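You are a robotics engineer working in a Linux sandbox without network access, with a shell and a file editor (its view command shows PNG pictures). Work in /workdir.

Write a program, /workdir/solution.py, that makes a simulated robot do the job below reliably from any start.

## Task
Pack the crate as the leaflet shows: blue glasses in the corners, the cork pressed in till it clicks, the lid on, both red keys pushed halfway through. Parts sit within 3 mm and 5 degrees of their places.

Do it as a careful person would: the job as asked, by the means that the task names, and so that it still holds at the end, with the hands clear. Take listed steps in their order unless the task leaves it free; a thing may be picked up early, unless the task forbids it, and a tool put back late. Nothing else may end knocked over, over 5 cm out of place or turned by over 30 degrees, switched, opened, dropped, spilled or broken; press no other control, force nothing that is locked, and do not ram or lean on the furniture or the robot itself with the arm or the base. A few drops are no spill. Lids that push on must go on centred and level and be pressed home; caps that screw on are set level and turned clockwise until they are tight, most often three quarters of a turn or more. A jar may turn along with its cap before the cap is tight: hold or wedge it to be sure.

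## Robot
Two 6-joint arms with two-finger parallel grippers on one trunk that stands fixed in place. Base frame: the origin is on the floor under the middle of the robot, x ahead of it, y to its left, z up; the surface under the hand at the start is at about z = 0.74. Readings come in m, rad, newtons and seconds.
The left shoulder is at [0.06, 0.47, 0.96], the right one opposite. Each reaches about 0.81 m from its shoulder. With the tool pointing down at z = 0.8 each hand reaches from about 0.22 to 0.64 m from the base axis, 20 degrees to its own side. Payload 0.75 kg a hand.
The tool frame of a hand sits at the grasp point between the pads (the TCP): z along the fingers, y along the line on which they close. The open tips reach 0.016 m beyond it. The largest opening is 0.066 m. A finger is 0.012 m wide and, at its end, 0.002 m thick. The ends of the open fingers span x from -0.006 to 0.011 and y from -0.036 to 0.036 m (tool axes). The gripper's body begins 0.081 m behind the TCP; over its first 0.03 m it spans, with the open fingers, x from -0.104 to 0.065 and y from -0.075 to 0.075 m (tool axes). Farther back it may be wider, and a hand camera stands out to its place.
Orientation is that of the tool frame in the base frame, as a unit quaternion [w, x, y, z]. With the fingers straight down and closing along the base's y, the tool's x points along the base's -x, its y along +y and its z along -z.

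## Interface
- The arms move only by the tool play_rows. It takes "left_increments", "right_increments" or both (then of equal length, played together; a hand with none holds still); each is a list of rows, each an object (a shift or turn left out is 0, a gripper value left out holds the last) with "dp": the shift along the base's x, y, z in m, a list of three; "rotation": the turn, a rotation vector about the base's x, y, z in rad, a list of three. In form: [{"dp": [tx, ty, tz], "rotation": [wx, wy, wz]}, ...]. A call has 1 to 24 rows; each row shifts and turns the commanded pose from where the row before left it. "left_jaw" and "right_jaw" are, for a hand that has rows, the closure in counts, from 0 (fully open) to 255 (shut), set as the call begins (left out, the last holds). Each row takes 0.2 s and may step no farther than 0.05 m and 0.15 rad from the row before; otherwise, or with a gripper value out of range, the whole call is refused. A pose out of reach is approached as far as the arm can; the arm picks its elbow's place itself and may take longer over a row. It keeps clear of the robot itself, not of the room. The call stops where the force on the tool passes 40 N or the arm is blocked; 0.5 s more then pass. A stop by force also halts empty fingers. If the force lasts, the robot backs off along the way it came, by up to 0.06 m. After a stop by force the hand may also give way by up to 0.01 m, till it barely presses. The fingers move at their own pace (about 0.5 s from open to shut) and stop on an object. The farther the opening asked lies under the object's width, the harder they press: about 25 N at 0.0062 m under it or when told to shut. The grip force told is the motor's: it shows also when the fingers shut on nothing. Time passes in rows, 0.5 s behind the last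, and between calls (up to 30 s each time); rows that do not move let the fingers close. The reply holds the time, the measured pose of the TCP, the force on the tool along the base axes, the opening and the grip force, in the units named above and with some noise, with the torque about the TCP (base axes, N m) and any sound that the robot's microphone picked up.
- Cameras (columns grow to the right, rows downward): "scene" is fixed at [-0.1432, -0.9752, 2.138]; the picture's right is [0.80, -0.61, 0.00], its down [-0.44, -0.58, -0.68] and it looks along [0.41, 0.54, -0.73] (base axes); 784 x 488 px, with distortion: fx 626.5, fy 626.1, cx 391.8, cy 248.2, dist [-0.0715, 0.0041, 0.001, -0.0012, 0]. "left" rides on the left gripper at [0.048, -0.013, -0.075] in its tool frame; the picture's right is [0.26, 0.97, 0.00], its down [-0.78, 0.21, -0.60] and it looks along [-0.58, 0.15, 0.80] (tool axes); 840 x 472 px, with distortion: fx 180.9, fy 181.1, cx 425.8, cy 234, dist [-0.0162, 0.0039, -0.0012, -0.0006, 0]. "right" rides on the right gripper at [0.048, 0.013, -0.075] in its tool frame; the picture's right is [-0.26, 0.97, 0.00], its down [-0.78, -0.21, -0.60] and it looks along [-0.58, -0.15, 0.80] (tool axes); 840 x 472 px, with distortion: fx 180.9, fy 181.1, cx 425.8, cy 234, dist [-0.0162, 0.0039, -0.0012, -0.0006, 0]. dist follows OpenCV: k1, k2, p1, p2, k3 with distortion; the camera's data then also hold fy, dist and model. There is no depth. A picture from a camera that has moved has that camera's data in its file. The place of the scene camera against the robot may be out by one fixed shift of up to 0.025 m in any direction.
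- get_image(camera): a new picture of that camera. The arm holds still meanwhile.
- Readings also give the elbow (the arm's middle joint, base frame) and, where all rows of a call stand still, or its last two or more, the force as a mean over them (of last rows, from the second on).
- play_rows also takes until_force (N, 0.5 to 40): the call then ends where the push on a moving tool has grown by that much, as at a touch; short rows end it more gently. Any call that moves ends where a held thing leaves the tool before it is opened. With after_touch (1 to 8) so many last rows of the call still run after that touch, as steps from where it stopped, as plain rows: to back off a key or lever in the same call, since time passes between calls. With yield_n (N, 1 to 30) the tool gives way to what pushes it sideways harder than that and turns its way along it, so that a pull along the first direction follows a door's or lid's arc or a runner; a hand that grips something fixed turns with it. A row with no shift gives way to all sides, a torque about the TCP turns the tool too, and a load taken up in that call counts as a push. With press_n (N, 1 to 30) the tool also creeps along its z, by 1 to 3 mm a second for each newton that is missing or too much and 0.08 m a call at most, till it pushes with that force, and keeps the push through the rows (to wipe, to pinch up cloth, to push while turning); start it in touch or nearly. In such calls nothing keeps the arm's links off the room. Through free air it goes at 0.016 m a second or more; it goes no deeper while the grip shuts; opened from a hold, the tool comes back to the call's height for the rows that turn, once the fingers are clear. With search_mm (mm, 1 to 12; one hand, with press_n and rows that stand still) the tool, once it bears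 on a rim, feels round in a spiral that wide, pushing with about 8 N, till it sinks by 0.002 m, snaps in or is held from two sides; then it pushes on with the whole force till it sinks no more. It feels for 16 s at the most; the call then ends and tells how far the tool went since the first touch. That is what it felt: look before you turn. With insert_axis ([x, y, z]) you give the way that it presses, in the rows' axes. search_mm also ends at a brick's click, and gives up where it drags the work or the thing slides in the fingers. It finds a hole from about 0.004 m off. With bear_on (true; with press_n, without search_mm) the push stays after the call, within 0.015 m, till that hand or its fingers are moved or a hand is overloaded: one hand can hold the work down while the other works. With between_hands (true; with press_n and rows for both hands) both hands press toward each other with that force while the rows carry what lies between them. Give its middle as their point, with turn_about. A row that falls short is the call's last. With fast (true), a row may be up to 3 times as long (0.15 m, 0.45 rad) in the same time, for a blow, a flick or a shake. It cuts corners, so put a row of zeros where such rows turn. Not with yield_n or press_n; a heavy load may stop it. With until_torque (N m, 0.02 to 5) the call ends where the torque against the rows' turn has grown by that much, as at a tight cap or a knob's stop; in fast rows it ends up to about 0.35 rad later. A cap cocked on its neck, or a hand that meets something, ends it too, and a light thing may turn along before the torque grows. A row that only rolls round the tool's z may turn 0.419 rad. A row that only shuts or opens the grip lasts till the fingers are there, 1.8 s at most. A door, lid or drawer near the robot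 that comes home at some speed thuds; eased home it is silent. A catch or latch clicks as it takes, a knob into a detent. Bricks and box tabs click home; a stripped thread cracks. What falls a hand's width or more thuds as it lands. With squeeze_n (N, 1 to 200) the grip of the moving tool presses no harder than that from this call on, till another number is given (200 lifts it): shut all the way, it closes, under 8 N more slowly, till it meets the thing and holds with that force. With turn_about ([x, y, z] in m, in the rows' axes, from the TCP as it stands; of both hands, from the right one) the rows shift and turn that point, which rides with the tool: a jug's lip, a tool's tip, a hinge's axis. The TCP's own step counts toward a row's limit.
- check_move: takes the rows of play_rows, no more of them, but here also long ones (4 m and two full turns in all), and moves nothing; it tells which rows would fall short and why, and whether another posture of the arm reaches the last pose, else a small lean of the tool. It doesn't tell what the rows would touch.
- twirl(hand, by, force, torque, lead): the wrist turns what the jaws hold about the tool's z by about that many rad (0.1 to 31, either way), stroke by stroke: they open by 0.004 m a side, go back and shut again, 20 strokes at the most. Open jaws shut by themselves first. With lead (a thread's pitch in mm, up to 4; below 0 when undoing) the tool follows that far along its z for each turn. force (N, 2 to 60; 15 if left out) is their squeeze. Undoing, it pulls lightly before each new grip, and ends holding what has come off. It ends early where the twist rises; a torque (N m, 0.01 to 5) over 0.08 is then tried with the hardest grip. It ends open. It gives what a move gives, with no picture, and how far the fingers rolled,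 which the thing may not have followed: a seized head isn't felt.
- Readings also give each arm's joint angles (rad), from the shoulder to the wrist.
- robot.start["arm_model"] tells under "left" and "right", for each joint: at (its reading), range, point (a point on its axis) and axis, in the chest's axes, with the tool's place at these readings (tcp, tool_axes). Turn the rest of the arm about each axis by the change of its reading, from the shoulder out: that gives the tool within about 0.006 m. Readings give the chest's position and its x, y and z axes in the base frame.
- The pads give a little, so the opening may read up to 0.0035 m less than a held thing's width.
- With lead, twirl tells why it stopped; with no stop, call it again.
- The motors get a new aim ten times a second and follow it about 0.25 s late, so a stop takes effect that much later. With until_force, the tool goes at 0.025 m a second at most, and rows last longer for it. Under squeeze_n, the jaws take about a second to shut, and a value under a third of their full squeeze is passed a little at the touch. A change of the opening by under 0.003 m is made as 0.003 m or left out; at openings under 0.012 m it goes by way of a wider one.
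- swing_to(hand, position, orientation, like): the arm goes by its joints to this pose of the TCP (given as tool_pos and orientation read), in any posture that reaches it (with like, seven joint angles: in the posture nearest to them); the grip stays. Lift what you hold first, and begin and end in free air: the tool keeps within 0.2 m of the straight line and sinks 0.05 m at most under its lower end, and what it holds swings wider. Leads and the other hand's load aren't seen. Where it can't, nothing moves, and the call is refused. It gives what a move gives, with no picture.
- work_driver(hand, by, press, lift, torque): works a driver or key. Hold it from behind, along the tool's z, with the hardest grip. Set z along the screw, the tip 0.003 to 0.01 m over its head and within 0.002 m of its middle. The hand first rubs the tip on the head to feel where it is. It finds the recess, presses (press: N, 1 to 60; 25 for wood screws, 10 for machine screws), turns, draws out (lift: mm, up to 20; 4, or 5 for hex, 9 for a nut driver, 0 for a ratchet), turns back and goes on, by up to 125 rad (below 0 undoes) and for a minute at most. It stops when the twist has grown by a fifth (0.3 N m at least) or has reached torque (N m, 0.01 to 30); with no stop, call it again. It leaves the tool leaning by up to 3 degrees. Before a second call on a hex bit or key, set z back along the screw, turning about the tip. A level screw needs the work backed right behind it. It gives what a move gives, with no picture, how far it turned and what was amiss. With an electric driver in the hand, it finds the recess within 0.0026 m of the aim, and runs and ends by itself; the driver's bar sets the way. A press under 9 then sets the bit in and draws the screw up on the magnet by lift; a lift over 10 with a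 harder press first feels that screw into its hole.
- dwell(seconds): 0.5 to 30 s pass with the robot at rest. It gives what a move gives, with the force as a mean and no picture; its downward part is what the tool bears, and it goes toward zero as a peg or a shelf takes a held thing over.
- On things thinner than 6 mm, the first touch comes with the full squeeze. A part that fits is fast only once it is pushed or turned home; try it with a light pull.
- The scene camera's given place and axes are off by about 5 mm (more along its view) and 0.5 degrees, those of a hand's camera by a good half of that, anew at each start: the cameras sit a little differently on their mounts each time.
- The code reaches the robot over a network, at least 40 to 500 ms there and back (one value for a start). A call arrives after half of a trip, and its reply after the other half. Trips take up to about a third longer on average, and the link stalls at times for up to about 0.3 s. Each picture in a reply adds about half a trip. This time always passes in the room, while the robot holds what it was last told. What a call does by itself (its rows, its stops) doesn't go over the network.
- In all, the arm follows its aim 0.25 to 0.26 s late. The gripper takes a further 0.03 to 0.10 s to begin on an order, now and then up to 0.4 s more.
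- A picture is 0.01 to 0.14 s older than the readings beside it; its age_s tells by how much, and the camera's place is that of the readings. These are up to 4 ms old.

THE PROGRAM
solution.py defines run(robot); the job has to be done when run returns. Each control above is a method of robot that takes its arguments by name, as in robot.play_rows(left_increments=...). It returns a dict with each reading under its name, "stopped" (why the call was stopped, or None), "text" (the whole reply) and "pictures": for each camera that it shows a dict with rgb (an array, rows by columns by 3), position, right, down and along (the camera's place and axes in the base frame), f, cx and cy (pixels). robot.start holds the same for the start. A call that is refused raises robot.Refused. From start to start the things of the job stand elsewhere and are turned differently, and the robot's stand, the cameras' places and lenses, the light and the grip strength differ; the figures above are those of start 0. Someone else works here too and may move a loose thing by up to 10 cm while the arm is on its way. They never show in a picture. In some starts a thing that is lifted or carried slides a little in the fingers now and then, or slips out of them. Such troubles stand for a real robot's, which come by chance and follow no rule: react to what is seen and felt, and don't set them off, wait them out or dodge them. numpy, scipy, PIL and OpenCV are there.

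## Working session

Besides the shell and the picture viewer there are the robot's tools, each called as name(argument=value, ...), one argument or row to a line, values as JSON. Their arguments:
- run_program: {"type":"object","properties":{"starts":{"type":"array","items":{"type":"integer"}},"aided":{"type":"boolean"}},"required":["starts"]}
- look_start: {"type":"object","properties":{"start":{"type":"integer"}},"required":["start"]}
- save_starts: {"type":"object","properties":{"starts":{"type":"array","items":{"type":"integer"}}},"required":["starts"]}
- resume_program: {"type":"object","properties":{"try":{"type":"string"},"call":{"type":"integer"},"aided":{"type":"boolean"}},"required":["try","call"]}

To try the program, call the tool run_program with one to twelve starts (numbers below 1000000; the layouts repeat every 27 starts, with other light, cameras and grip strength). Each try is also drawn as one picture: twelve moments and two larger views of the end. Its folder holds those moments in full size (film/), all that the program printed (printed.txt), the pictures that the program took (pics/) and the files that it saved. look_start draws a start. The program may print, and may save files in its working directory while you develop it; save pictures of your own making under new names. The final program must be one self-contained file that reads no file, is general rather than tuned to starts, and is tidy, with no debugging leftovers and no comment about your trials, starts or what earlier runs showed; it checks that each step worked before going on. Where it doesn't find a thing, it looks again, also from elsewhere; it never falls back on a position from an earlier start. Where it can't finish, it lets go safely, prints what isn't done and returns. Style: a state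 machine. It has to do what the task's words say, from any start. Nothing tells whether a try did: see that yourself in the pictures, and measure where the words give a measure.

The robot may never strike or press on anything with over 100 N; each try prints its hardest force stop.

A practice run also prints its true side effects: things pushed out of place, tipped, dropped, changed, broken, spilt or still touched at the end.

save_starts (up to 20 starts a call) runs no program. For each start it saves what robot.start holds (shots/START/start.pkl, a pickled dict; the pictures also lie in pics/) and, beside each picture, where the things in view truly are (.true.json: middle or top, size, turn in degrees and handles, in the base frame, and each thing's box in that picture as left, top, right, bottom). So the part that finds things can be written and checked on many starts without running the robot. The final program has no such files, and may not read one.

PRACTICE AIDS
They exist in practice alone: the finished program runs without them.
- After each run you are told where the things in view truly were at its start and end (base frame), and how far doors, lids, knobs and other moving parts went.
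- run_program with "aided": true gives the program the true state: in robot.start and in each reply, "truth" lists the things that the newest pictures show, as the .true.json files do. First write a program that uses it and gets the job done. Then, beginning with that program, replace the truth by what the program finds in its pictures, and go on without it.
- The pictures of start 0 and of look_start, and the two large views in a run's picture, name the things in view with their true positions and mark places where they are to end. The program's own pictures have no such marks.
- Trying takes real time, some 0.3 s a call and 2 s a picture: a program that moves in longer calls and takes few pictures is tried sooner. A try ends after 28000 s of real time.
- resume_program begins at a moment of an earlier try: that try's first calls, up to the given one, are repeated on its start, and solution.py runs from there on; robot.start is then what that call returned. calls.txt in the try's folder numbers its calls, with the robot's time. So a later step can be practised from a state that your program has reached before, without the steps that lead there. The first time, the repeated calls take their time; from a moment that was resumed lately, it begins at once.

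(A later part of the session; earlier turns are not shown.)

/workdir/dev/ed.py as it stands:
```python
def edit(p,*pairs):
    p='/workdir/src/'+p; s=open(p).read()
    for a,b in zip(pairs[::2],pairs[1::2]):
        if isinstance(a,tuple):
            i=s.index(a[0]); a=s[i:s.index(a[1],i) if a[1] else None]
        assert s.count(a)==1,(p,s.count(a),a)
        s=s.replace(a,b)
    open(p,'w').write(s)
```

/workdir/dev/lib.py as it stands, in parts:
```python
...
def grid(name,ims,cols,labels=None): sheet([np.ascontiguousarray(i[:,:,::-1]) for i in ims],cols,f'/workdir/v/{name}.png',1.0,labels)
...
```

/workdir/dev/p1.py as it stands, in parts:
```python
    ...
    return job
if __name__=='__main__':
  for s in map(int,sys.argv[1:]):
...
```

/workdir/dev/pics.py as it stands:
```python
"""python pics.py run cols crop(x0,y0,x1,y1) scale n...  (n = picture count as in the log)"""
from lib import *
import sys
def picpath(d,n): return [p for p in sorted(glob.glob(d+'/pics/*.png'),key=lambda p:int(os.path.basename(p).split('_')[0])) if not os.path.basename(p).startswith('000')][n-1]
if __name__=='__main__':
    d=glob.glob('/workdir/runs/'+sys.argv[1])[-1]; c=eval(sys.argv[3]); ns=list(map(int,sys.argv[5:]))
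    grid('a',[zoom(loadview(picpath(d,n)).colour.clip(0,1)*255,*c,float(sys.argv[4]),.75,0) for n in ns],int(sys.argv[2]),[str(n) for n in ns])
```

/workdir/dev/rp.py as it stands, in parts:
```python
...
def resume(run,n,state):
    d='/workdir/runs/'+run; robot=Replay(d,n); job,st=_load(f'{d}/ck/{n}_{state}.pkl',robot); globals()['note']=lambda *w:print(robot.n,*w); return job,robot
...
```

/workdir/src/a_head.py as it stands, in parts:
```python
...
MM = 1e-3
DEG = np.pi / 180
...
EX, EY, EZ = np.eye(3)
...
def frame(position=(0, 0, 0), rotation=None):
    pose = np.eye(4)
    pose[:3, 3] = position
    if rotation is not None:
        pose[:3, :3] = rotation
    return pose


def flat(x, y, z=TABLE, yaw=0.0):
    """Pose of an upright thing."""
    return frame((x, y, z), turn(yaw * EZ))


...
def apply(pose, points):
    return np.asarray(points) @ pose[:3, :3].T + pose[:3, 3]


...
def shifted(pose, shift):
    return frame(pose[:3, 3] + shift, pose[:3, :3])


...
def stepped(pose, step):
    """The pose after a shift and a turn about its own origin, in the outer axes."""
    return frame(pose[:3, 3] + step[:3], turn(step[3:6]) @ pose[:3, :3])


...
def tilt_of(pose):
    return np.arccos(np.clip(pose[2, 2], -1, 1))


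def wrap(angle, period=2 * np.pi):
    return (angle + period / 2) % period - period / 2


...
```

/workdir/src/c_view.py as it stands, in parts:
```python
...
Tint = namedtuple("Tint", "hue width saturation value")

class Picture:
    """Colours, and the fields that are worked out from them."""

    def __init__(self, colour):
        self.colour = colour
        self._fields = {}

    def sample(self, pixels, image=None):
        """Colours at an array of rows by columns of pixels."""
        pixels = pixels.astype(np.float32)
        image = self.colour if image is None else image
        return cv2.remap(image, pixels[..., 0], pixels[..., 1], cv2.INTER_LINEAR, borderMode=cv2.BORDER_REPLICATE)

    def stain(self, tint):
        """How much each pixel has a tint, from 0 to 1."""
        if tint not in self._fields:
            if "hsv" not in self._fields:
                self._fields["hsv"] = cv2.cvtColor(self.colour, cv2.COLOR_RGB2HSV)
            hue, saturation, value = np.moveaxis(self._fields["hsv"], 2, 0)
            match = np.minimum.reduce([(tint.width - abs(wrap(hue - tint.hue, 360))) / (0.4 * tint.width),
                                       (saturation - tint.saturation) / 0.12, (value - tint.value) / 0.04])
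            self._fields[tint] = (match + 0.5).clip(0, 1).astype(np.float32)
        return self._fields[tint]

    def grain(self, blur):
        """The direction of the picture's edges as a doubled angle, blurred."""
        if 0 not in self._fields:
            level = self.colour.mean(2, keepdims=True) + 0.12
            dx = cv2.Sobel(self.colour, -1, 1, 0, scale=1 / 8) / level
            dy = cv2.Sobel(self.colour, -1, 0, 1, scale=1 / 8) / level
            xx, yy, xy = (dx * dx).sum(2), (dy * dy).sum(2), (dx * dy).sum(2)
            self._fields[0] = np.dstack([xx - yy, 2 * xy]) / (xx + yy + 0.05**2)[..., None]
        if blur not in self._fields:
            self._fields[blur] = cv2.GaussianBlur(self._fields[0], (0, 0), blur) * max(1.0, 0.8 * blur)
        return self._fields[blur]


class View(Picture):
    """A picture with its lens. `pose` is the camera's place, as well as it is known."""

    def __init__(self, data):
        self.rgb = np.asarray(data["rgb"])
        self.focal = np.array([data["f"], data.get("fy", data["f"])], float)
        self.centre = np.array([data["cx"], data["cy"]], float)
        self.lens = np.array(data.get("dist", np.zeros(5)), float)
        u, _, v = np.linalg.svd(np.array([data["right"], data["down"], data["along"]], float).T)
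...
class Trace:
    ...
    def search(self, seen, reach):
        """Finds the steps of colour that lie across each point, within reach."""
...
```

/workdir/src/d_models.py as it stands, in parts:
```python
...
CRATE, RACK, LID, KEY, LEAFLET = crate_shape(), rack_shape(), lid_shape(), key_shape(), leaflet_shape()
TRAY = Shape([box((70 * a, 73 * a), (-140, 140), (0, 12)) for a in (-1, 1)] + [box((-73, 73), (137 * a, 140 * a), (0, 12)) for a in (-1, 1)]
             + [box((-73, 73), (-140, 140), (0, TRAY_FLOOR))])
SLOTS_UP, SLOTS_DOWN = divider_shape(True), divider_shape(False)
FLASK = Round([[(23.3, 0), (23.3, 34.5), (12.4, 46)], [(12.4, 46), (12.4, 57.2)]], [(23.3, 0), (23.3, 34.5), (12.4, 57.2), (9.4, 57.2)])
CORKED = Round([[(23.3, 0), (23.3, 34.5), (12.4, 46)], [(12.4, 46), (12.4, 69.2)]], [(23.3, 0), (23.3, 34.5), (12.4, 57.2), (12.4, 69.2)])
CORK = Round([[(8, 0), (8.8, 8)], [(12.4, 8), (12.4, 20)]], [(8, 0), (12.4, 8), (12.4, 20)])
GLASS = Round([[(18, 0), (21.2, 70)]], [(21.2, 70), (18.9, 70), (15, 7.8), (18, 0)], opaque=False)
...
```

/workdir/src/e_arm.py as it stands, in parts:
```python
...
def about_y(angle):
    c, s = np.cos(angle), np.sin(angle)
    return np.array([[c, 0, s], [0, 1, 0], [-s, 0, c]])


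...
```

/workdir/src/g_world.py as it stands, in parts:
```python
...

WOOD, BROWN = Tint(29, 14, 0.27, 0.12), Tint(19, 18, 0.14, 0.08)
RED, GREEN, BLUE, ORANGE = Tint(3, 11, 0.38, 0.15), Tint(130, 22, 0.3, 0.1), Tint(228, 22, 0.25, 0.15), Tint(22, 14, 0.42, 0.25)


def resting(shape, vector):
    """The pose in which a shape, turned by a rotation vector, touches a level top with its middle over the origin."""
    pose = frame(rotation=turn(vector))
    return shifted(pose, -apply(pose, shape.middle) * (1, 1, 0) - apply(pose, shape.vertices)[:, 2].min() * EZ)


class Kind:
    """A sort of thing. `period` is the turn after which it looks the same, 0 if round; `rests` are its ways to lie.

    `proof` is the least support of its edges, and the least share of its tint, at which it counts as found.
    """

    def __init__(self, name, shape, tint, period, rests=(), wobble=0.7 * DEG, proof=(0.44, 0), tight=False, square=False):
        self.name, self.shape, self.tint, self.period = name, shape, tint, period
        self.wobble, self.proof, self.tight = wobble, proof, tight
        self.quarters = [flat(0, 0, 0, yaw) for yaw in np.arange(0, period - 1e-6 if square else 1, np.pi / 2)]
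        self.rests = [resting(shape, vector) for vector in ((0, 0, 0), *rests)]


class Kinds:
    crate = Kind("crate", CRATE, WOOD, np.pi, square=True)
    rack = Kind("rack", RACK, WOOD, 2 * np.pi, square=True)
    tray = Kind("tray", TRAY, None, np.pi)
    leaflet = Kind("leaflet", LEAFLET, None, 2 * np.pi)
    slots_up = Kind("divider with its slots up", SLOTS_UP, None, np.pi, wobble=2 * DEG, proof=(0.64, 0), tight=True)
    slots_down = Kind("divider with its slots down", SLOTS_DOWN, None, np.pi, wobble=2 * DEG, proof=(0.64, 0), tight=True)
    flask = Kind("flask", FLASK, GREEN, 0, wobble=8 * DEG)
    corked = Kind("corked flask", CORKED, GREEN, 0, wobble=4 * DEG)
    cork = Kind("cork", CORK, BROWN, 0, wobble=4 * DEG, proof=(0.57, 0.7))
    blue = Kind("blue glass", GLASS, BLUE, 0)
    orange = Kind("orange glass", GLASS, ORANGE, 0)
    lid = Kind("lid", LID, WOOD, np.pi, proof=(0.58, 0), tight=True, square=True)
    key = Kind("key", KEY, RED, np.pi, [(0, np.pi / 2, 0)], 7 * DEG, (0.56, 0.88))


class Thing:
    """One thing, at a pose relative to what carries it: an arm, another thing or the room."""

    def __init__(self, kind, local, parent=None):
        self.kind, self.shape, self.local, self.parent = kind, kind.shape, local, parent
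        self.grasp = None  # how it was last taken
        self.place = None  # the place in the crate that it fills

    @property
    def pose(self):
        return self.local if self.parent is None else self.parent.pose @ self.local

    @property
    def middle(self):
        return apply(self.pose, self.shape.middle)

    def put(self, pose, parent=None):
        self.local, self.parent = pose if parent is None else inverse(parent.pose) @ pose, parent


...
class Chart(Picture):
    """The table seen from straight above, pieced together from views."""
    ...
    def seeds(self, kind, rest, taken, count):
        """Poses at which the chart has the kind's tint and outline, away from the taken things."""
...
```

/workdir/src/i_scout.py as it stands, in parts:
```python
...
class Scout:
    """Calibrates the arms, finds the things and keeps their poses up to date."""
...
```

View /workdir/v/a.png

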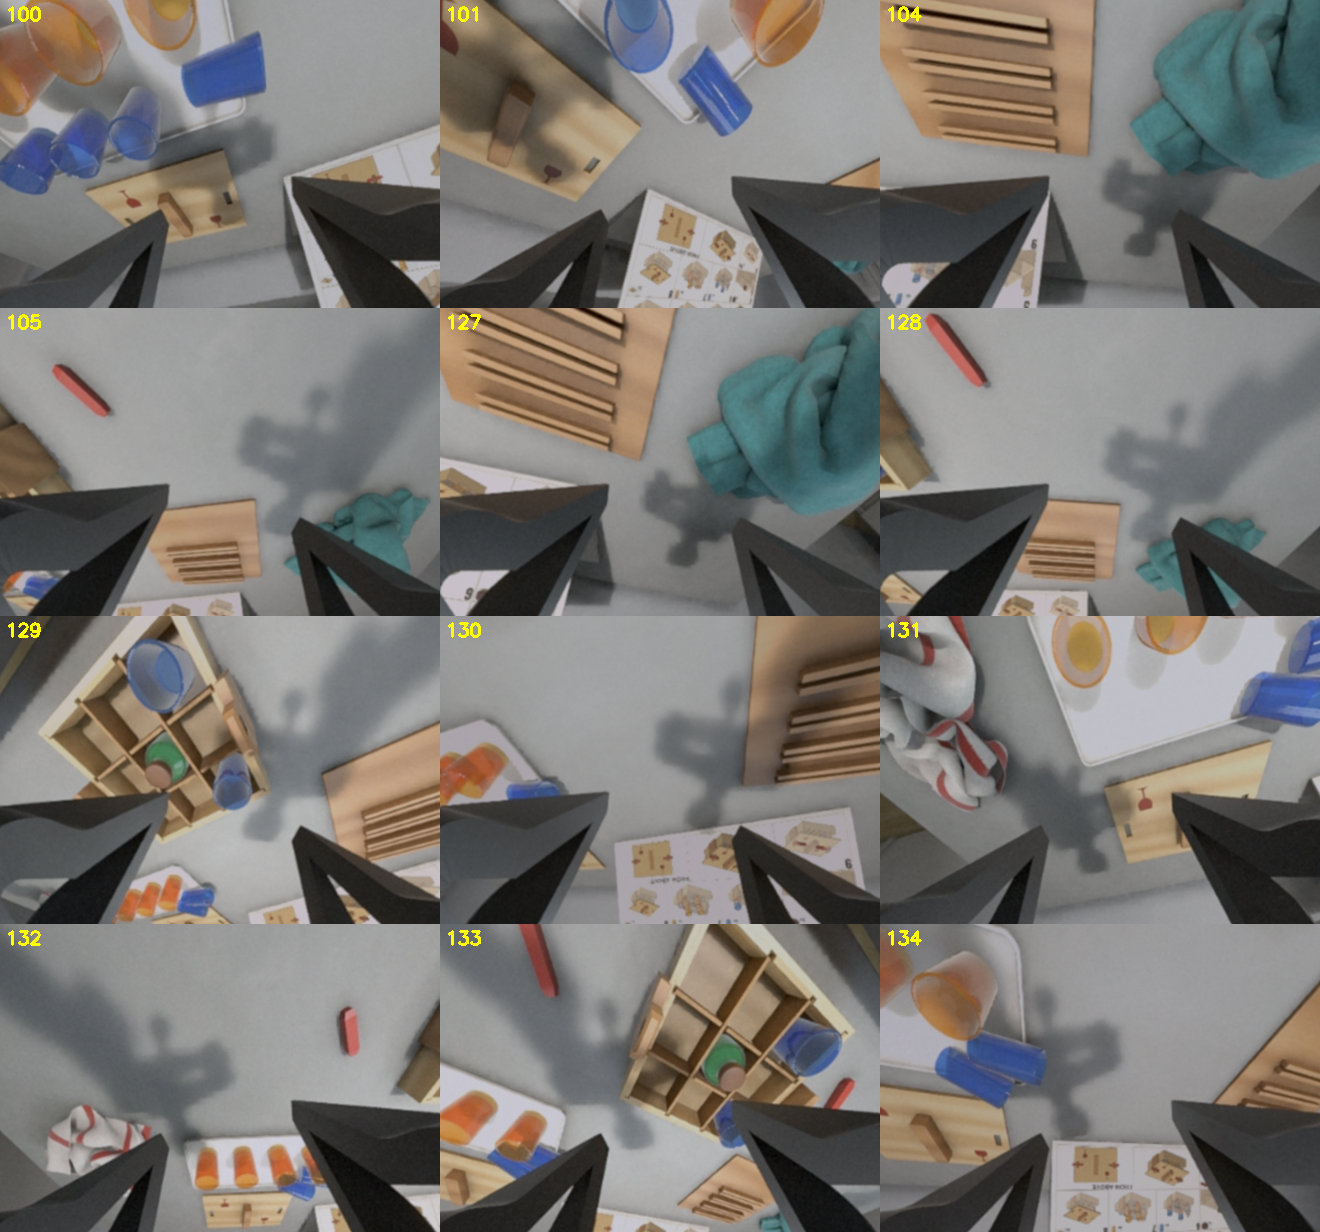

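```bash
cd /workdir/dev && cat > e1.py <<'EOF'
from ed import edit
edit('c_view.py',
('class Picture:','class View('),'''class Picture:
    """Colours, and the fields that are worked out from them."""

    def __init__(self, colour):
        self.colour = colour

    def sample(self, pixels, image=None):
        """Colours at an array of rows by columns of pixels."""
        pixels = pixels.astype(np.float32)
        image = self.colour if image is None else image
        return cv2.remap(image, pixels[..., 0], pixels[..., 1], cv2.INTER_LINEAR, borderMode=cv2.BORDER_REPLICATE)

    @lru_cache(maxsize=12)
    def stain(self, tint):
        """How much each pixel has a tint, from 0 to 1."""
        hue, saturation, value = cv2.split(cv2.cvtColor(self.colour, cv2.COLOR_RGB2HSV))
        match = np.minimum.reduce([(tint.width - abs(wrap(hue - tint.hue, 360))) / (0.4 * tint.width),
                                   (saturation - tint.saturation) / 0.12, (value - tint.value) / 0.04])
        return (match + 0.5).clip(0, 1).astype(np.float32)

    @lru_cache(maxsize=40)
    def grain(self, blur):
        """The direction of the picture's edges as a doubled angle, blurred."""
        if blur:
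            return cv2.GaussianBlur(self.grain(0), (0, 0), blur) * max(1.0, 0.8 * blur)
        level = cv2.transform(self.colour, np.array([[1 / 3, 1 / 3, 1 / 3, 0.12]]))
        dx, dy = (cv2.Sobel(self.colour, -1, *order, scale=1 / 8) for order in ((1, 0), (0, 1)))
        xx, yy, xy = (cv2.transform(both, np.ones((1, 3))) for both in (dx * dx, dy * dy, dx * dy))
        return np.dstack([xx - yy, 2 * xy]) / (xx + yy + (0.05 * level) ** 2)[..., None]


''')
edit('g_world.py',
('WOOD, BROWN =','class Thing:'),'''WOOD, BROWN = Tint(29, 14, 0.27, 0.12), Tint(19, 18, 0.14, 0.08)
RED, GREEN, BLUE, ORANGE = Tint(3, 11, 0.38, 0.15), Tint(130, 22, 0.3, 0.1), Tint(228, 22, 0.25, 0.15), Tint(22, 14, 0.42, 0.25)


def resting(shape, degrees):
    """The pose in which a shape, tipped about its y axis, touches a level top with its middle over the origin."""
    pose = frame(rotation=about_y(degrees * DEG))
    return shifted(pose, -apply(pose, shape.middle) * (1, 1, 0) - apply(pose, shape.vertices)[:, 2].min() * EZ)


def is_tipped(pose):
    return tilt_of(pose) > 12 * DEG


class Kind:
    """A sort of thing. `period` is the turn after which it looks the same, 0 if round; `tips` are the tilts at which it can lie.

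    `proof` is the least support of its edges, and the least share of its tint, at which it counts as found.
    """

    def __init__(self, name, shape, tint, period, tips=(), wobble=0.7 * DEG, proof=(0.44, 0), tight=False, square=False):
        self.name, self.shape, self.tint, self.period = name, shape, tint, period
        self.wobble, self.proof, self.tight = wobble, proof, tight
        self.quarters = [flat(0, 0, 0, yaw) for yaw in np.arange(0, period - 1e-6 if square else 1, np.pi / 2)]
        self.rests = [resting(shape, degrees) for degrees in (0, *tips)]


class Kinds:
    crate = Kind("crate", CRATE, WOOD, np.pi, square=True)
    rack = Kind("rack", RACK, WOOD, 2 * np.pi, square=True)
    tray = Kind("tray", TRAY, None, np.pi)
    leaflet = Kind("leaflet", LEAFLET, None, 2 * np.pi)
    slots_up = Kind("divider with its slots up", SLOTS_UP, WOOD, np.pi, [90], 2 * DEG, (0.64, 0), tight=True)
    slots_down = Kind("divider with its slots down", SLOTS_DOWN, WOOD, np.pi, [90], 2 * DEG, (0.64, 0), tight=True)
    flask = Kind("flask", FLASK, GREEN, 0, [90], 8 * DEG)
    corked = Kind("corked flask", CORKED, GREEN, 0, [90], 4 * DEG)
    cork = Kind("cork", CORK, BROWN, 0, [61, 90, 180], 4 * DEG, (0.57, 0.7))
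    blue = Kind("blue glass", GLASS, BLUE, 0, [87.4, 180])
    orange = Kind("orange glass", GLASS, ORANGE, 0, [87.4, 180])
    lid = Kind("lid", LID, WOOD, np.pi, proof=(0.58, 0), tight=True, square=True)
    key = Kind("key", KEY, RED, np.pi, [90], 7 * DEG, (0.56, 0.88))


''')
EOF
python e1.py && cat > l1.py <<'EOF'
from rp import *
import rp,sys
def getviews(run,n,state='search'):
    job,robot=resume(run,n,state); got=[]
    ts=Scout.take_stock
    class Stop(Exception): pass
    def fm(places,views): got.extend(views); raise Stop
    job.scout.find_missing=fm; rp.note=lambda *w:0
    try: job.search()
    except Stop: pass
    del job.scout.find_missing
    return job,robot,got
if __name__=='__main__':
    job,robot,views=getviews('017_start46',180) if 0 else getviews(sys.argv[1],int(sys.argv[2]))
    print(len(views),[(t.kind.name,(t.middle/MM).round()) for t in job.world.things])
    for t in robot.truth: print(t)
    ch=Chart(views); grid('a',[(ch.colour.clip(0,1)**.7*255).astype(np.uint8).repeat(2,0).repeat(2,1)],1)
EOF
python l1.py 017_start51 517; ls ../runs/017_start46/ck | grep search
```

```text
  track crate 0.74 tint 0.88 1431 [-0.8   0.4  -0.85] [-0.01  0.01 -0.01]
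  track rack 0.81 tint 0.99 1375 [-0.06 -0.44 -0.06] [ 0.06 -0.    0.02]
  track lid 0.77 tint 0.94 442 [-0.04 -0.52 -0.54] [-0.21  0.12 -0.06]
  track orange glass 0.54 tint 0.92 326 [ 0.23 -1.33  0.04] [-0.75 -0.19 -0.  ]
  track orange glass 0.56 tint 0.97 343 [ 0.86 -0.74 -0.18] [-0.06 -0.26 -0.  ]
  track orange glass 0.51 tint 0.89 289 [ 0.57 -0.27  0.24] [-0.34  0.03 -0.  ]
  track orange glass 0.53 tint 0.73 275 [0.82 0.21 1.14] [ 0.33 -0.37  0.  ]
  track key 0.75 0.58 tint 0.99 46 [ 0.41 -0.49 -1.06] [-1.75  1.6  -0.23]
  track key 0.67 0.73 tint 0.93 70 [ 0.69 -0.41 -0.21] [-92.99 -54.22  -0.74]
8 [('crate', array([313.,  -2., 797.])), ('rack', array([543., 259., 751.])), ('divider with its slots up', array([341.,  -2., 768.])), ('divider with its slots up', array([286.,  -3., 768.])), ('divider with its slots down', array([314., -30., 768.])), ('divider with its slots down', array([313.,  25., 768.])), ('leaflet', array([805., 105., 874.])), ('lid', array([ 760., -302.,  755.])), ('blue glass', array([258.,  51., 781.])), ('blue glass', array([369.,  54., 780.])), ('orange glass', array([ 528., -188.,  778.])), ('orange glass', array([ 528., -254.,  778.])), ('orange glass', array([ 527., -320.,  779.])), ('orange glass', array([ 527., -387.,  779.])), ('key', array([270., 199., 746.])), ('tray', array([ 560., -287.,  746.])), ('corked flask', array([315.,  -2., 783.])), ('key', array([ 331., -200.,  746.]))]
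{'name': 'plywood crate', 'centre': [0.313, 0.001, 0.798], 'size': [0.198, 0.18, 0.116], 'yaw': -89.0, 'tilt': 0, 'foot_top_z': [0.74, 0.856]}
{'name': 'crate lid', 'centre': [0.762, -0.294, 0.757], 'size': [0.224, 0.18, 0.034], 'yaw': -90.0, 'tilt': 0, 'foot_top_z': [0.74, 0.774]}
{'name': 'card divider', 'centre': [0.341, 0.002, 0.769], 'size': [0.168, 0.003, 0.042], 'yaw': -89.0, 'tilt': 0, 'foot_top_z': [0.748, 0.79]}
{'name': 'card divider', 'centre': [0.286, 0.001, 0.769], 'size': [0.168, 0.003, 0.042], 'yaw': -89.0, 'tilt': 0, 'foot_top_z': [0.748, 0.79]}
{'name': 'card divider', 'centre': [0.314, -0.026, 0.769], 'size': [0.168, 0.003, 0.042], 'yaw': 1.0, 'tilt': 180, 'foot_top_z': [0.748, 0.79]}
{'name': 'card divider', 'centre': [0.313, 0.029, 0.769], 'size': [0.168, 0.003, 0.042], 'yaw': 1.0, 'tilt': 180, 'foot_top_z': [0.748, 0.79]}
{'name': 'green flask', 'centre': [0.315, 0.001, 0.777], 'size': [0.046, 0.046, 0.058], 'yaw': 17.0, 'tilt': 0, 'foot_top_z': [0.748, 0.806]}
{'name': 'red lid key', 'centre': [0.331, -0.195, 0.748], 'size': [0.054, 0.012, 0.016], 'yaw': -150.0, 'tilt': 0, 'foot_top_z': [0.74, 0.756]}
{'name': 'red lid key', 'centre': [0.269, 0.203, 0.748], 'size': [0.054, 0.012, 0.016], 'yaw': -150.0, 'tilt': 0, 'foot_top_z': [0.74, 0.756]}
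{'name': 'blue cordial glass', 'centre': [0.586, -0.157, 0.769], 'size': [0.042, 0.04, 0.07], 'yaw': 35.0, 'tilt': 77, 'foot_top_z': [0.735, 0.802]}
{'name': 'blue cordial glass', 'centre': [0.62, -0.196, 0.768], 'size': [0.042, 0.04, 0.07], 'yaw': 34.0, 'tilt': 78, 'foot_top_z': [0.737, 0.798]}
{'name': 'blue cordial glass', 'centre': [0.368, 0.059, 0.783], 'size': [0.042, 0.04, 0.07], 'yaw': -151.0, 'tilt': 0, 'foot_top_z': [0.748, 0.818]}
{'name': 'blue cordial glass', 'centre': [0.258, 0.055, 0.783], 'size': [0.042, 0.04, 0.07], 'yaw': 105.0, 'tilt': 0, 'foot_top_z': [0.748, 0.818]}
{'name': 'orange cordial glass', 'centre': [0.528, -0.183, 0.779], 'size': [0.042, 0.04, 0.07], 'yaw': 90.0, 'tilt': 0, 'foot_top_z': [0.744, 0.814]}
{'name': 'orange cordial glass', 'centre': [0.529, -0.249, 0.779], 'size': [0.042, 0.04, 0.07], 'yaw': 90.0, 'tilt': 0, 'foot_top_z': [0.744, 0.814]}
{'name': 'orange cordial glass', 'centre': [0.529, -0.315, 0.779], 'size': [0.042, 0.04, 0.07], 'yaw': 90.0, 'tilt': 0, 'foot_top_z': [0.744, 0.814]}
178_search.pkl
190_search.pkl
207_search.pkl
224_search.pkl
237_search.pkl
```

```bash
cd /workdir/dev && cat > l2.py <<'EOF'
from l1 import *
import rp
np.set_printoptions(precision=1,suppress=True,linewidth=200)
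for run,n,kind in (('017_start51',400,Kinds.blue),('017_start51',517,Kinds.blue),('017_start51',539,Kinds.blue),('017_start51',579,Kinds.blue),('017_start46',190,Kinds.slots_down)):
    job,robot,views=getviews(run,n); w=job.world
    w.things=[t for t in w.things if not isinstance(t.parent,Arm)]
    print(run,n,len(views),[ (t['centre'],t['yaw'],t['tilt']) for t in robot.truth if t['tilt'] not in(0,180)])
    ch=Chart(views); others=w.things
    taken=[t for t in others if t.kind not in (Kinds.rack,Kinds.tray)]
    for ri,rest in enumerate(kind.rests):
        k=copy(kind); k.period=kind.period if ri!=1 else 2*np.pi
        for seed in ch.seeds(k,rest,taken,4):
            seed[2,3]+=4*MM
            for flip in ([0,np.pi] if ri==1 else [0]):
                s=stepped(seed@frame(kind.shape.middle),np.r_[0,0,0,0,0,flip])@frame(-kind.shape.middle)
                t0=time.time()
                m=w.match(kind,s,views,np.r_[8*MM,8*MM,6*MM,12*DEG,12*DEG,12*DEG],others)
                m2=w.match(kind,m.pose,views,np.r_[3*MM,3*MM,3*MM,4*DEG,4*DEG,4*DEG],others)
                print('  ',ri,apply(s,kind.shape.middle)/MM,'|',*['%.2f %.2f %d %s tilt %.0f dir %.0f |'%(x.support,x.tint,x.count,apply(x.pose,kind.shape.middle)/MM,tilt_of(x.pose)/DEG,np.arctan2(x.pose[1,2],x.pose[0,2])/DEG) for x in (m,m2)],'%.1fs'%(time.time()-t0))
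EOF
python l2.py 2>&1 | grep -v "^  track"
```

```text
017_start51 400 2 [([0.587, -0.158, 0.768], 36.0, 77)]
   0 [ 618. -462.  779.] | 0.76 0.07 56 [ 610.2 -467.5  756.4] tilt 51 dir -136 | 0.78 0.07 58 [ 610.8 -469.4  755.1] tilt 51 dir -136 | 0.1s
   0 [ 588. -180.  779.] | 0.33 0.87 238 [ 581.5 -180.2  786. ] tilt 18 dir 127 | 0.38 0.88 240 [ 580.6 -178.2  793.1] tilt 19 dir 125 | 0.2s
   0 [ 591. -147.  779.] | 0.35 0.94 181 [ 585.2 -145.9  762.9] tilt 12 dir -116 | 0.36 0.97 180 [ 588.6 -144.7  758.1] tilt 15 dir -130 | 0.1s
   0 [ 621. -369.  779.] | 0.80 0.00 25 [ 613.2 -351.2  766.2] tilt 37 dir 126 | 0.00 0.00 0 [ 613.2 -351.2  766.2] tilt 37 dir 126 | 0.0s
   1 [ 591.  -162.   763.6] | 0.53 0.99 234 [ 586.  -163.6  768.8] tilt 78 dir 91 | 0.51 0.99 234 [ 586.  -163.6  768.8] tilt 77 dir 91 | 0.2s
   1 [ 591.  -162.   763.6] | 0.43 0.95 234 [ 585.9 -162.9  770.5] tilt 101 dir -84 | 0.41 0.94 234 [ 585.7 -164.   771.6] tilt 102 dir -83 | 0.2s
   1 [ 612.  -444.   763.6] | 0.00 0.00 0 [ 612.  -444.   763.6] tilt 87 dir -70 | 0.00 0.00 0 [ 612.  -444.   763.6] tilt 87 dir -70 | 0.0s
   1 [ 612.  -444.   763.6] | 0.00 0.00 0 [ 612.  -444.   763.6] tilt 87 dir 110 | 0.00 0.00 0 [ 612.  -444.   763.6] tilt 87 dir 110 | 0.0s
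   1 [ 615.  -360.   763.6] | 0.00 0.00 0 [ 615.  -360.   763.6] tilt 87 dir -60 | 0.00 0.00 0 [ 615.  -360.   763.6] tilt 87 dir -60 | 0.0s
   1 [ 615.  -360.   763.6] | 0.00 0.00 0 [ 615.  -360.   763.6] tilt 87 dir 120 | 0.00 0.00 0 [ 615.  -360.   763.6] tilt 87 dir 120 | 0.0s
   1 [ 624.  -477.   763.6] | 0.86 0.00 11 [ 622.2 -459.2  749.6] tilt 57 dir 118 | 0.00 0.00 0 [ 622.2 -459.2  749.6] tilt 57 dir 118 | 0.0s
   1 [ 624.  -477.   763.6] | 0.68 0.51 22 [ 621.4 -462.8  751.5] tilt 127 dir -71 | 0.00 0.00 0 [ 621.4 -462.8  751.5] tilt 127 dir -71 | 0.0s
   2 [ 618. -462.  779.] | 0.44 0.01 74 [ 604.3 -439.9  773.8] tilt 130 dir 45 | 0.47 0.10 69 [ 600.1 -441.8  771.3] tilt 126 dir 47 | 0.1s
   2 [ 588. -180.  779.] | 0.30 0.89 238 [ 582.7 -180.8  785.7] tilt 163 dir -32 | 0.33 0.90 238 [ 583.3 -179.2  782.9] tilt 159 dir -42 | 0.2s
   2 [ 591. -147.  779.] | 0.39 0.96 202 [ 584.3 -156.5  775.2] tilt 147 dir -64 | 0.38 0.95 189 [ 584.4 -156.4  775.5] tilt 147 dir -64 | 0.2s
   2 [ 621. -369.  779.] | 0.66 0.00 8 [ 613.1 -352.9  767.9] tilt 142 dir -59 | 0.00 0.00 0 [ 613.1 -352.9  767.9] tilt 142 dir -59 | 0.0s
017_start51 517 8 [([0.586, -0.157, 0.769], 35.0, 77), ([0.62, -0.196, 0.768], 34.0, 78)]
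   0 [ 618. -219.  779.] | 0.34 0.62 368 [ 612.7 -217.   781.7] tilt 16 dir 68 | 0.34 0.60 380 [ 612.5 -217.6  782.3] tilt 15 dir 71 | 0.4s
   0 [ 591. -177.  779.] | 0.33 0.84 339 [ 592.2 -179.2  773.1] tilt 31 dir -25 | 0.42 0.88 372 [ 594.6 -186.4  774.1] tilt 45 dir -35 | 0.3s
   0 [ 594. -144.  779.] | 0.39 0.84 286 [ 587.3 -152.6  776.9] tilt 27 dir -58 | 0.39 0.77 317 [ 587.2 -152.2  777.1] tilt 27 dir -60 | 0.3s
   0 [ 639. -192.  779.] | 0.36 0.68 358 [ 626.2 -187.4  776.1] tilt 20 dir -82 | 0.35 0.71 351 [ 622.1 -188.5  775.2] tilt 23 dir -80 | 0.3s
   1 [ 627.  -207.   763.6] | 0.53 0.99 385 [ 619.  -201.9  766.3] tilt 79 dir 70 | 0.53 0.99 385 [ 619.1 -201.9  766.4] tilt 79 dir 70 | 0.4s
   1 [ 627.  -207.   763.6] | 0.48 0.98 357 [ 619.5 -201.4  766.6] tilt 104 dir -112 | 0.50 0.98 356 [ 620.  -201.9  766.7] tilt 108 dir -110 | 0.3s
   1 [ 594.  -165.   763.6] | 0.54 0.99 342 [ 584.8 -162.8  766.4] tilt 76 dir 89 | 0.55 0.99 343 [ 584.8 -162.9  766.5] tilt 76 dir 89 | 0.3s
   1 [ 594.  -165.   763.6] | 0.41 0.97 361 [ 586.6 -161.2  766. ] tilt 91 dir -96 | 0.41 0.97 361 [ 586.4 -161.6  767.2] tilt 94 dir -95 | 0.3s
   1 [ 627.  -174.   763.6] | 0.34 0.92 365 [ 613.8 -166.8  765.7] tilt 71 dir -52 | 0.38 0.95 348 [ 612.6 -169.2  763.9] tilt 68 dir -46 | 0.3s
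   1 [ 627.  -174.   763.6] | 0.35 0.87 353 [ 620.1 -170.   762.9] tilt 84 dir 136 | 0.36 0.89 353 [ 619.  -168.7  764.1] tilt 85 dir 137 | 0.3s
   1 [ 150.  -213.   763.6] | 0.22 0.00 108 [ 157.  -210.1  758.8] tilt 118 dir -104 | 0.26 0.00 108 [ 156.8 -209.3  758.5] tilt 118 dir -105 | 0.1s
   1 [ 150.  -213.   763.6] | 0.29 0.00 108 [ 155.  -210.4  755.1] tilt 87 dir 86 | 0.29 0.00 108 [ 154.7 -210.   754.3] tilt 86 dir 85 | 0.1s
   2 [ 618. -219.  779.] | 0.31 0.81 316 [ 605.7 -202.5  775.5] tilt 166 dir 130 | 0.38 0.85 236 [ 603.6 -201.   763.9] tilt 155 dir 132 | 0.4s
   2 [ 591. -177.  779.] | 0.35 0.85 321 [ 598.1 -188.1  774.4] tilt 147 dir 142 | 0.38 0.89 304 [ 602.4 -185.7  769.7] tilt 140 dir 145 | 0.3s
   2 [ 594. -144.  779.] | 0.35 0.82 269 [ 600.6 -166.9  776.3] tilt 153 dir 124 | 0.36 0.83 324 [ 602.3 -172.4  774.2] tilt 143 dir 141 | 0.3s
   2 [ 639. -192.  779.] | 0.40 0.91 244 [ 624.4 -183.8  761.8] tilt 173 dir -39 | 0.44 1.00 248 [ 625.7 -183.4  751.7] tilt 172 dir 9 | 0.3s
017_start51 539 8 [([0.586, -0.157, 0.769], 35.0, 77), ([0.62, -0.196, 0.768], 34.0, 78)]
   0 [ 618. -222.  779.] | 0.33 0.63 349 [ 613.2 -216.8  781.5] tilt 12 dir 64 | 0.33 0.63 352 [ 613.7 -215.5  781.7] tilt 15 dir 62 | 0.4s
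   0 [ 594. -147.  779.] | 0.34 0.89 356 [ 589.5 -150.8  764.8] tilt 25 dir -141 | 0.36 0.89 360 [ 590.5 -150.7  765.3] tilt 27 dir -143 | 0.3s
   0 [ 591. -180.  779.] | 0.37 0.86 350 [ 594.  -174.2  773.4] tilt 32 dir -31 | 0.44 0.89 338 [ 601.7 -176.4  769.9] tilt 36 dir -42 | 0.4s
   0 [ 639. -192.  779.] | 0.32 0.65 414 [ 623.2 -186.6  784.7] tilt 8 dir -83 | 0.31 0.64 411 [ 625.  -185.6  784.1] tilt 5 dir -84 | 0.4s
   1 [ 594.  -165.   763.6] | 0.50 1.00 384 [ 584.4 -161.5  768.6] tilt 82 dir 87 | 0.53 0.99 378 [ 584.3 -161.7  767.2] tilt 79 dir 88 | 0.4s
   1 [ 594.  -165.   763.6] | 0.47 0.98 372 [ 584.2 -161.4  769.1] tilt 101 dir -96 | 0.47 0.98 370 [ 584.3 -161.4  769.1] tilt 101 dir -96 | 0.3s
   1 [ 627.  -207.   763.6] | 0.50 0.97 410 [ 618.6 -201.4  767.4] tilt 79 dir 69 | 0.51 0.97 410 [ 618.6 -201.4  767.4] tilt 79 dir 69 | 0.4s
   1 [ 627.  -207.   763.6] | 0.43 0.97 385 [ 619.9 -202.   767.3] tilt 103 dir -110 | 0.46 0.97 379 [ 620.1 -201.3  767.2] tilt 107 dir -109 | 0.3s
   1 [ 630.  -174.   763.6] | 0.51 0.97 355 [ 620.9 -202.4  765. ] tilt 75 dir 74 | 0.52 0.98 409 [ 618.7 -201.5  767.2] tilt 79 dir 69 | 0.4s
   1 [ 630.  -174.   763.6] | 0.43 0.97 379 [ 618.8 -201.7  767.9] tilt 107 dir -107 | 0.46 0.97 382 [ 620.1 -201.3  767.4] tilt 106 dir -108 | 0.4s
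   1 [ 504.  -510.   763.6] | 0.40 0.00 247 [ 504.6 -518.   763.2] tilt 89 dir 133 | 0.38 0.00 244 [ 504.2 -518.7  762.1] tilt 91 dir 135 | 0.2s
   1 [ 504.  -510.   763.6] | 0.48 0.00 262 [ 506.7 -517.9  750.3] tilt 63 dir -53 | 0.47 0.00 264 [ 506.9 -518.   749.6] tilt 63 dir -53 | 0.3s
   2 [ 618. -222.  779.] | 0.37 0.74 242 [ 612.1 -219.5  772.7] tilt 175 dir -41 | 0.33 0.76 240 [ 610.8 -218.9  772.6] tilt 172 dir -32 | 0.4s
   2 [ 594. -147.  779.] | 0.31 0.85 371 [ 589.4 -158.3  780. ] tilt 150 dir 100 | 0.32 0.85 379 [ 589.4 -158.5  780.1] tilt 150 dir 99 | 0.3s
   2 [ 591. -180.  779.] | 0.33 0.84 358 [ 600.2 -183.6  776.8] tilt 143 dir 141 | 0.36 0.88 332 [ 602.9 -182.1  771.6] tilt 138 dir 155 | 0.3s
   2 [ 639. -192.  779.] | 0.40 0.95 273 [ 629.7 -187.   757.2] tilt 160 dir 1 | 0.38 0.96 268 [ 630.5 -186.5  755.5] tilt 160 dir -7 | 0.3s
017_start51 579 8 [([0.586, -0.157, 0.769], 35.0, 77), ([0.62, -0.196, 0.768], 34.0, 78)]
   0 [ 618. -219.  779.] | 0.35 0.68 334 [ 608.7 -215.7  781.4] tilt 12 dir 94 | 0.37 0.67 352 [ 609.2 -217.8  784.9] tilt 11 dir 124 | 0.4s
   0 [ 597. -147.  779.] | 0.49 0.94 240 [ 592.  -156.8  773.6] tilt 26 dir -54 | 0.50 0.95 225 [ 592.7 -157.9  772.8] tilt 26 dir -53 | 0.3s
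   0 [ 591. -183.  779.] | 0.35 0.86 301 [ 592.7 -176.6  777.5] tilt 42 dir -16 | 0.42 0.86 315 [ 595.7 -182.1  778.3] tilt 42 dir -24 | 0.3s
   0 [ 633. -165.  779.] | 0.29 0.68 254 [ 624.1 -180.9  776.7] tilt 25 dir -60 | 0.32 0.71 282 [ 618.4 -181.9  778. ] tilt 25 dir -71 | 0.3s
   1 [ 594.  -165.   763.6] | 0.54 1.00 320 [ 586.1 -163.1  768.1] tilt 76 dir 92 | 0.53 1.00 299 [ 586.  -163.   767.9] tilt 76 dir 91 | 0.4s
   1 [ 594.  -165.   763.6] | 0.54 0.99 293 [ 587.1 -162.8  766.5] tilt 106 dir -90 | 0.56 0.99 270 [ 587.3 -162.8  766.4] tilt 106 dir -89 | 0.3s
   1 [ 624.  -204.   763.6] | 0.50 0.98 294 [ 619.9 -202.2  766.7] tilt 109 dir -109 | 0.50 0.98 294 [ 619.9 -202.2  766.7] tilt 108 dir -109 | 0.3s
   1 [ 624.  -204.   763.6] | 0.48 0.99 335 [ 619.8 -202.2  765.2] tilt 77 dir 70 | 0.48 0.99 335 [ 619.6 -202.1  765.2] tilt 77 dir 70 | 0.3s
   1 [ 627.  -171.   763.6] | 0.32 0.96 294 [ 616.7 -198.8  765.5] tilt 105 dir -126 | 0.44 0.98 307 [ 619.6 -201.8  766.5] tilt 106 dir -113 | 0.3s
   1 [ 627.  -171.   763.6] | 0.48 0.98 349 [ 620.5 -202.5  765.4] tilt 80 dir 72 | 0.49 0.99 334 [ 619.6 -202.1  765.1] tilt 77 dir 70 | 0.3s
   1 [789.  495.  763.6] | 0.13 0.00 408 [784.6 494.3 761.9] tilt 116 dir 25 | 0.12 0.00 406 [782.  493.2 760.4] tilt 114 dir 26 | 0.5s
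   1 [789.  495.  763.6] | 0.12 0.00 408 [787.1 493.1 768.1] tilt 57 dir -154 | 0.13 0.00 408 [785.9 492.5 768.9] tilt 56 dir -152 | 0.4s
   2 [ 618. -219.  779.] | 0.35 0.86 182 [ 606.6 -197.5  771. ] tilt 163 dir 157 | 0.36 0.88 230 [ 604.2 -195.   771.6] tilt 153 dir 161 | 0.4s
   2 [ 597. -147.  779.] | 0.36 0.89 275 [ 592.8 -155.5  785.9] tilt 159 dir 78 | 0.36 0.88 281 [ 589.1 -155.2  791.3] tilt 159 dir 70 | 0.2s
   2 [ 591. -183.  779.] | 0.42 0.84 271 [ 595.7 -187.7  776.2] tilt 137 dir 159 | 0.38 0.90 260 [ 606.  -185.1  771.3] tilt 143 dir 161 | 0.3s
   2 [ 633. -165.  779.] | 0.38 0.87 179 [ 620.7 -180.3  765.1] tilt 155 dir 132 | 0.38 0.97 212 [ 614.9 -177.1  759.5] tilt 155 dir 140 | 0.2s
017_start46 190 4 [([0.459, 0.135, 0.741], -43.0, 90)]
   0 [528. 177. 765.] | 0.79 0.78 120 [533.1 171.6 760.4] tilt 49 dir -96 | 0.81 0.63 108 [531.4 170.8 759.6] tilt 49 dir -95 | 0.2s
   0 [441. 267. 765.] | 0.52 0.86 95 [439.1 268.4 764.6] tilt 8 dir 5 | 0.60 0.97 108 [440.3 272.2 760.5] tilt 4 dir 12 | 0.1s
   0 [ 615. -249.  765.] | 0.47 0.81 248 [ 613.3 -248.6  761.8] tilt 19 dir 172 | 0.55 0.72 270 [ 613.1 -247.8  761.5] tilt 19 dir 156 | 0.3s
   0 [411.   3. 765.] | 0.71 0.97 35 [404.6   2.3 762.4] tilt 5 dir -65 | 0.57 0.98 17 [404.7   1.9 762.1] tilt 4 dir -76 | 0.1s
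   1 [456.  117.  745.5] | 0.82 0.99 135 [461.1 128.8 742. ] tilt 90 dir -134 | 0.82 0.99 135 [461.1 129.  741.8] tilt 90 dir -134 | 0.2s
   1 [456.  117.  745.5] | 0.68 1.00 135 [461.3 129.  741. ] tilt 89 dir 47 | 0.68 1.00 135 [461.3 129.2 740.9] tilt 89 dir 47 | 0.1s
   1 [525.  198.  745.5] | 0.70 0.93 65 [523.5 200.  744.9] tilt 108 dir 96 | 0.78 0.97 70 [523.6 200.1 744.9] tilt 112 dir 92 | 0.1s
   1 [525.  198.  745.5] | 0.43 0.99 93 [523.4 207.4 750. ] tilt 98 dir -91 | 0.46 1.00 90 [523.1 210.1 748. ] tilt 96 dir -92 | 0.1s
   1 [459.  261.  745.5] | 0.00 0.00 0 [459.  261.  745.5] tilt 90 dir 0 | 0.00 0.00 0 [459.  261.  745.5] tilt 90 dir 0 | 0.0s
   1 [459.  261.  745.5] | 0.38 0.99 101 [459.3 265.5 751.8] tilt 99 dir -179 | 0.41 0.99 104 [459.3 265.  751.9] tilt 100 dir -179 | 0.1s
   1 [ 483.  -267.   745.5] | 0.37 0.66 138 [ 475.8 -270.3  764.2] tilt 50 dir 3 | 0.38 0.65 151 [ 477.5 -269.4  768.4] tilt 50 dir 1 | 0.1s
   1 [ 483.  -267.   745.5] | 0.35 0.68 149 [ 486.2 -268.2  756.6] tilt 111 dir -177 | 0.37 0.67 149 [ 486.4 -268.1  756.2] tilt 114 dir -177 | 0.1s
```

```bash
cd /workdir/dev && cat > g2.py <<'EOF'
import re,glob,sys,numpy as np
np.set_printoptions(precision=1,suppress=True,linewidth=200)
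for pat in sys.argv[1:]:
  for f in sorted(glob.glob(f'/workdir/runs/{pat}/log.txt')):
    L=open(f).read().split('\n'); take=None; held=False; n=0; out=[]
    for i,l in enumerate(L):
        if ' take ' in l: take=l[20:45]
        if ' shut ' in l: held=True; n+=1; k=0
        if 'seated' in l or 'trouble' in l or ' down ' in l[:22]: held=False
        if 'left the tool' in l: out.append(f'    {l[:5]} {take} OUT')
        if 'compare' in l and held:
            x=np.array(re.search(r'\[(.*?)\]',l).group(1).split(),float); k+=1
            if np.abs(x[:3]).max()>3.5 or np.abs(x[3:]).max()>4: out.append(f'    {l[:5]} {take} #{k} {l.split("compare")[1].split("[")[0]} {x}')
    print(f.split('/')[-2],n,'lifts'); print('\n'.join(out)) if out else 0
EOF
python g2.py '014*' '015*' '016*' '017*'
```

```text
014_start0 16 lifts
014_start10 25 lifts
014_start13 10 lifts
014_start2 8 lifts
     152  ivider with its slots up  #1  81/95 79/444 82/70 75/430  [-3.8 -0.2 -1.5 -0.  -0.4 -0. ]
     300  ork left 3.7 [299.4 362.3 #1  69/42 79/595 45/15 78/345  [-0.9 -0.5 -0.2 -1.   4.2  0.4]
015_start0 5 lifts
015_start1 4 lifts
015_start17 10 lifts
015_start20 4 lifts
016_start0 10 lifts
016_start10 19 lifts
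016_start17 6 lifts
016_start9 12 lifts
     135  ivider with its slots up  #1  85/89 79/449 84/5 74/283  [ 0.3 -0.2  5.4 -0.2  0.2 -0.2]
     256  lask left 3.1 [290.8 340. #1  64/112 78/475 60/10 79/357  [-3.7  0.9  5.2  0.9  4.5 -0.2]
     259  lask left 3.1 [290.8 340. #2  59/111 79/599 58/78 78/283  [ 2.9 -0.6 -6.7  0.2 -3.6  0.2]
     433  lue glass right 0.0 [536. OUT
017_start41 0 lifts
017_start42 20 lifts
017_start43 27 lifts
     425  range glass right 2.0 [47 OUT
     453  range glass right 1.9 [47 #1  67/169 76/363  [ 5.2  0.6 11.8 -2.6 -0.8  0.7]
     592  range glass right 4.9 [33 OUT
     726  lue glass right 0.6 [250. OUT
     854  ey left 4.3 [334.1 253.4  #1  81/45 67/155 83/28 64/155  [ 0.1 -0.3 -0.3 -0.3  5.3  0.3]
017_start45 0 lifts
017_start46 5 lifts
     178  ivider with its slots dow OUT
017_start47 0 lifts
017_start48 0 lifts
017_start49 21 lifts
     469  range glass right 0.0 [47 #1  59/168 75/383  [-1.3 -0.2  3.6  1.5 -4.   0.2]
017_start50 0 lifts
017_start51 16 lifts
     399  lue glass right 0.4 [593. OUT
     418  lue glass right 0.4 [592. OUT
017_start52 20 lifts
017_start53 0 lifts
```

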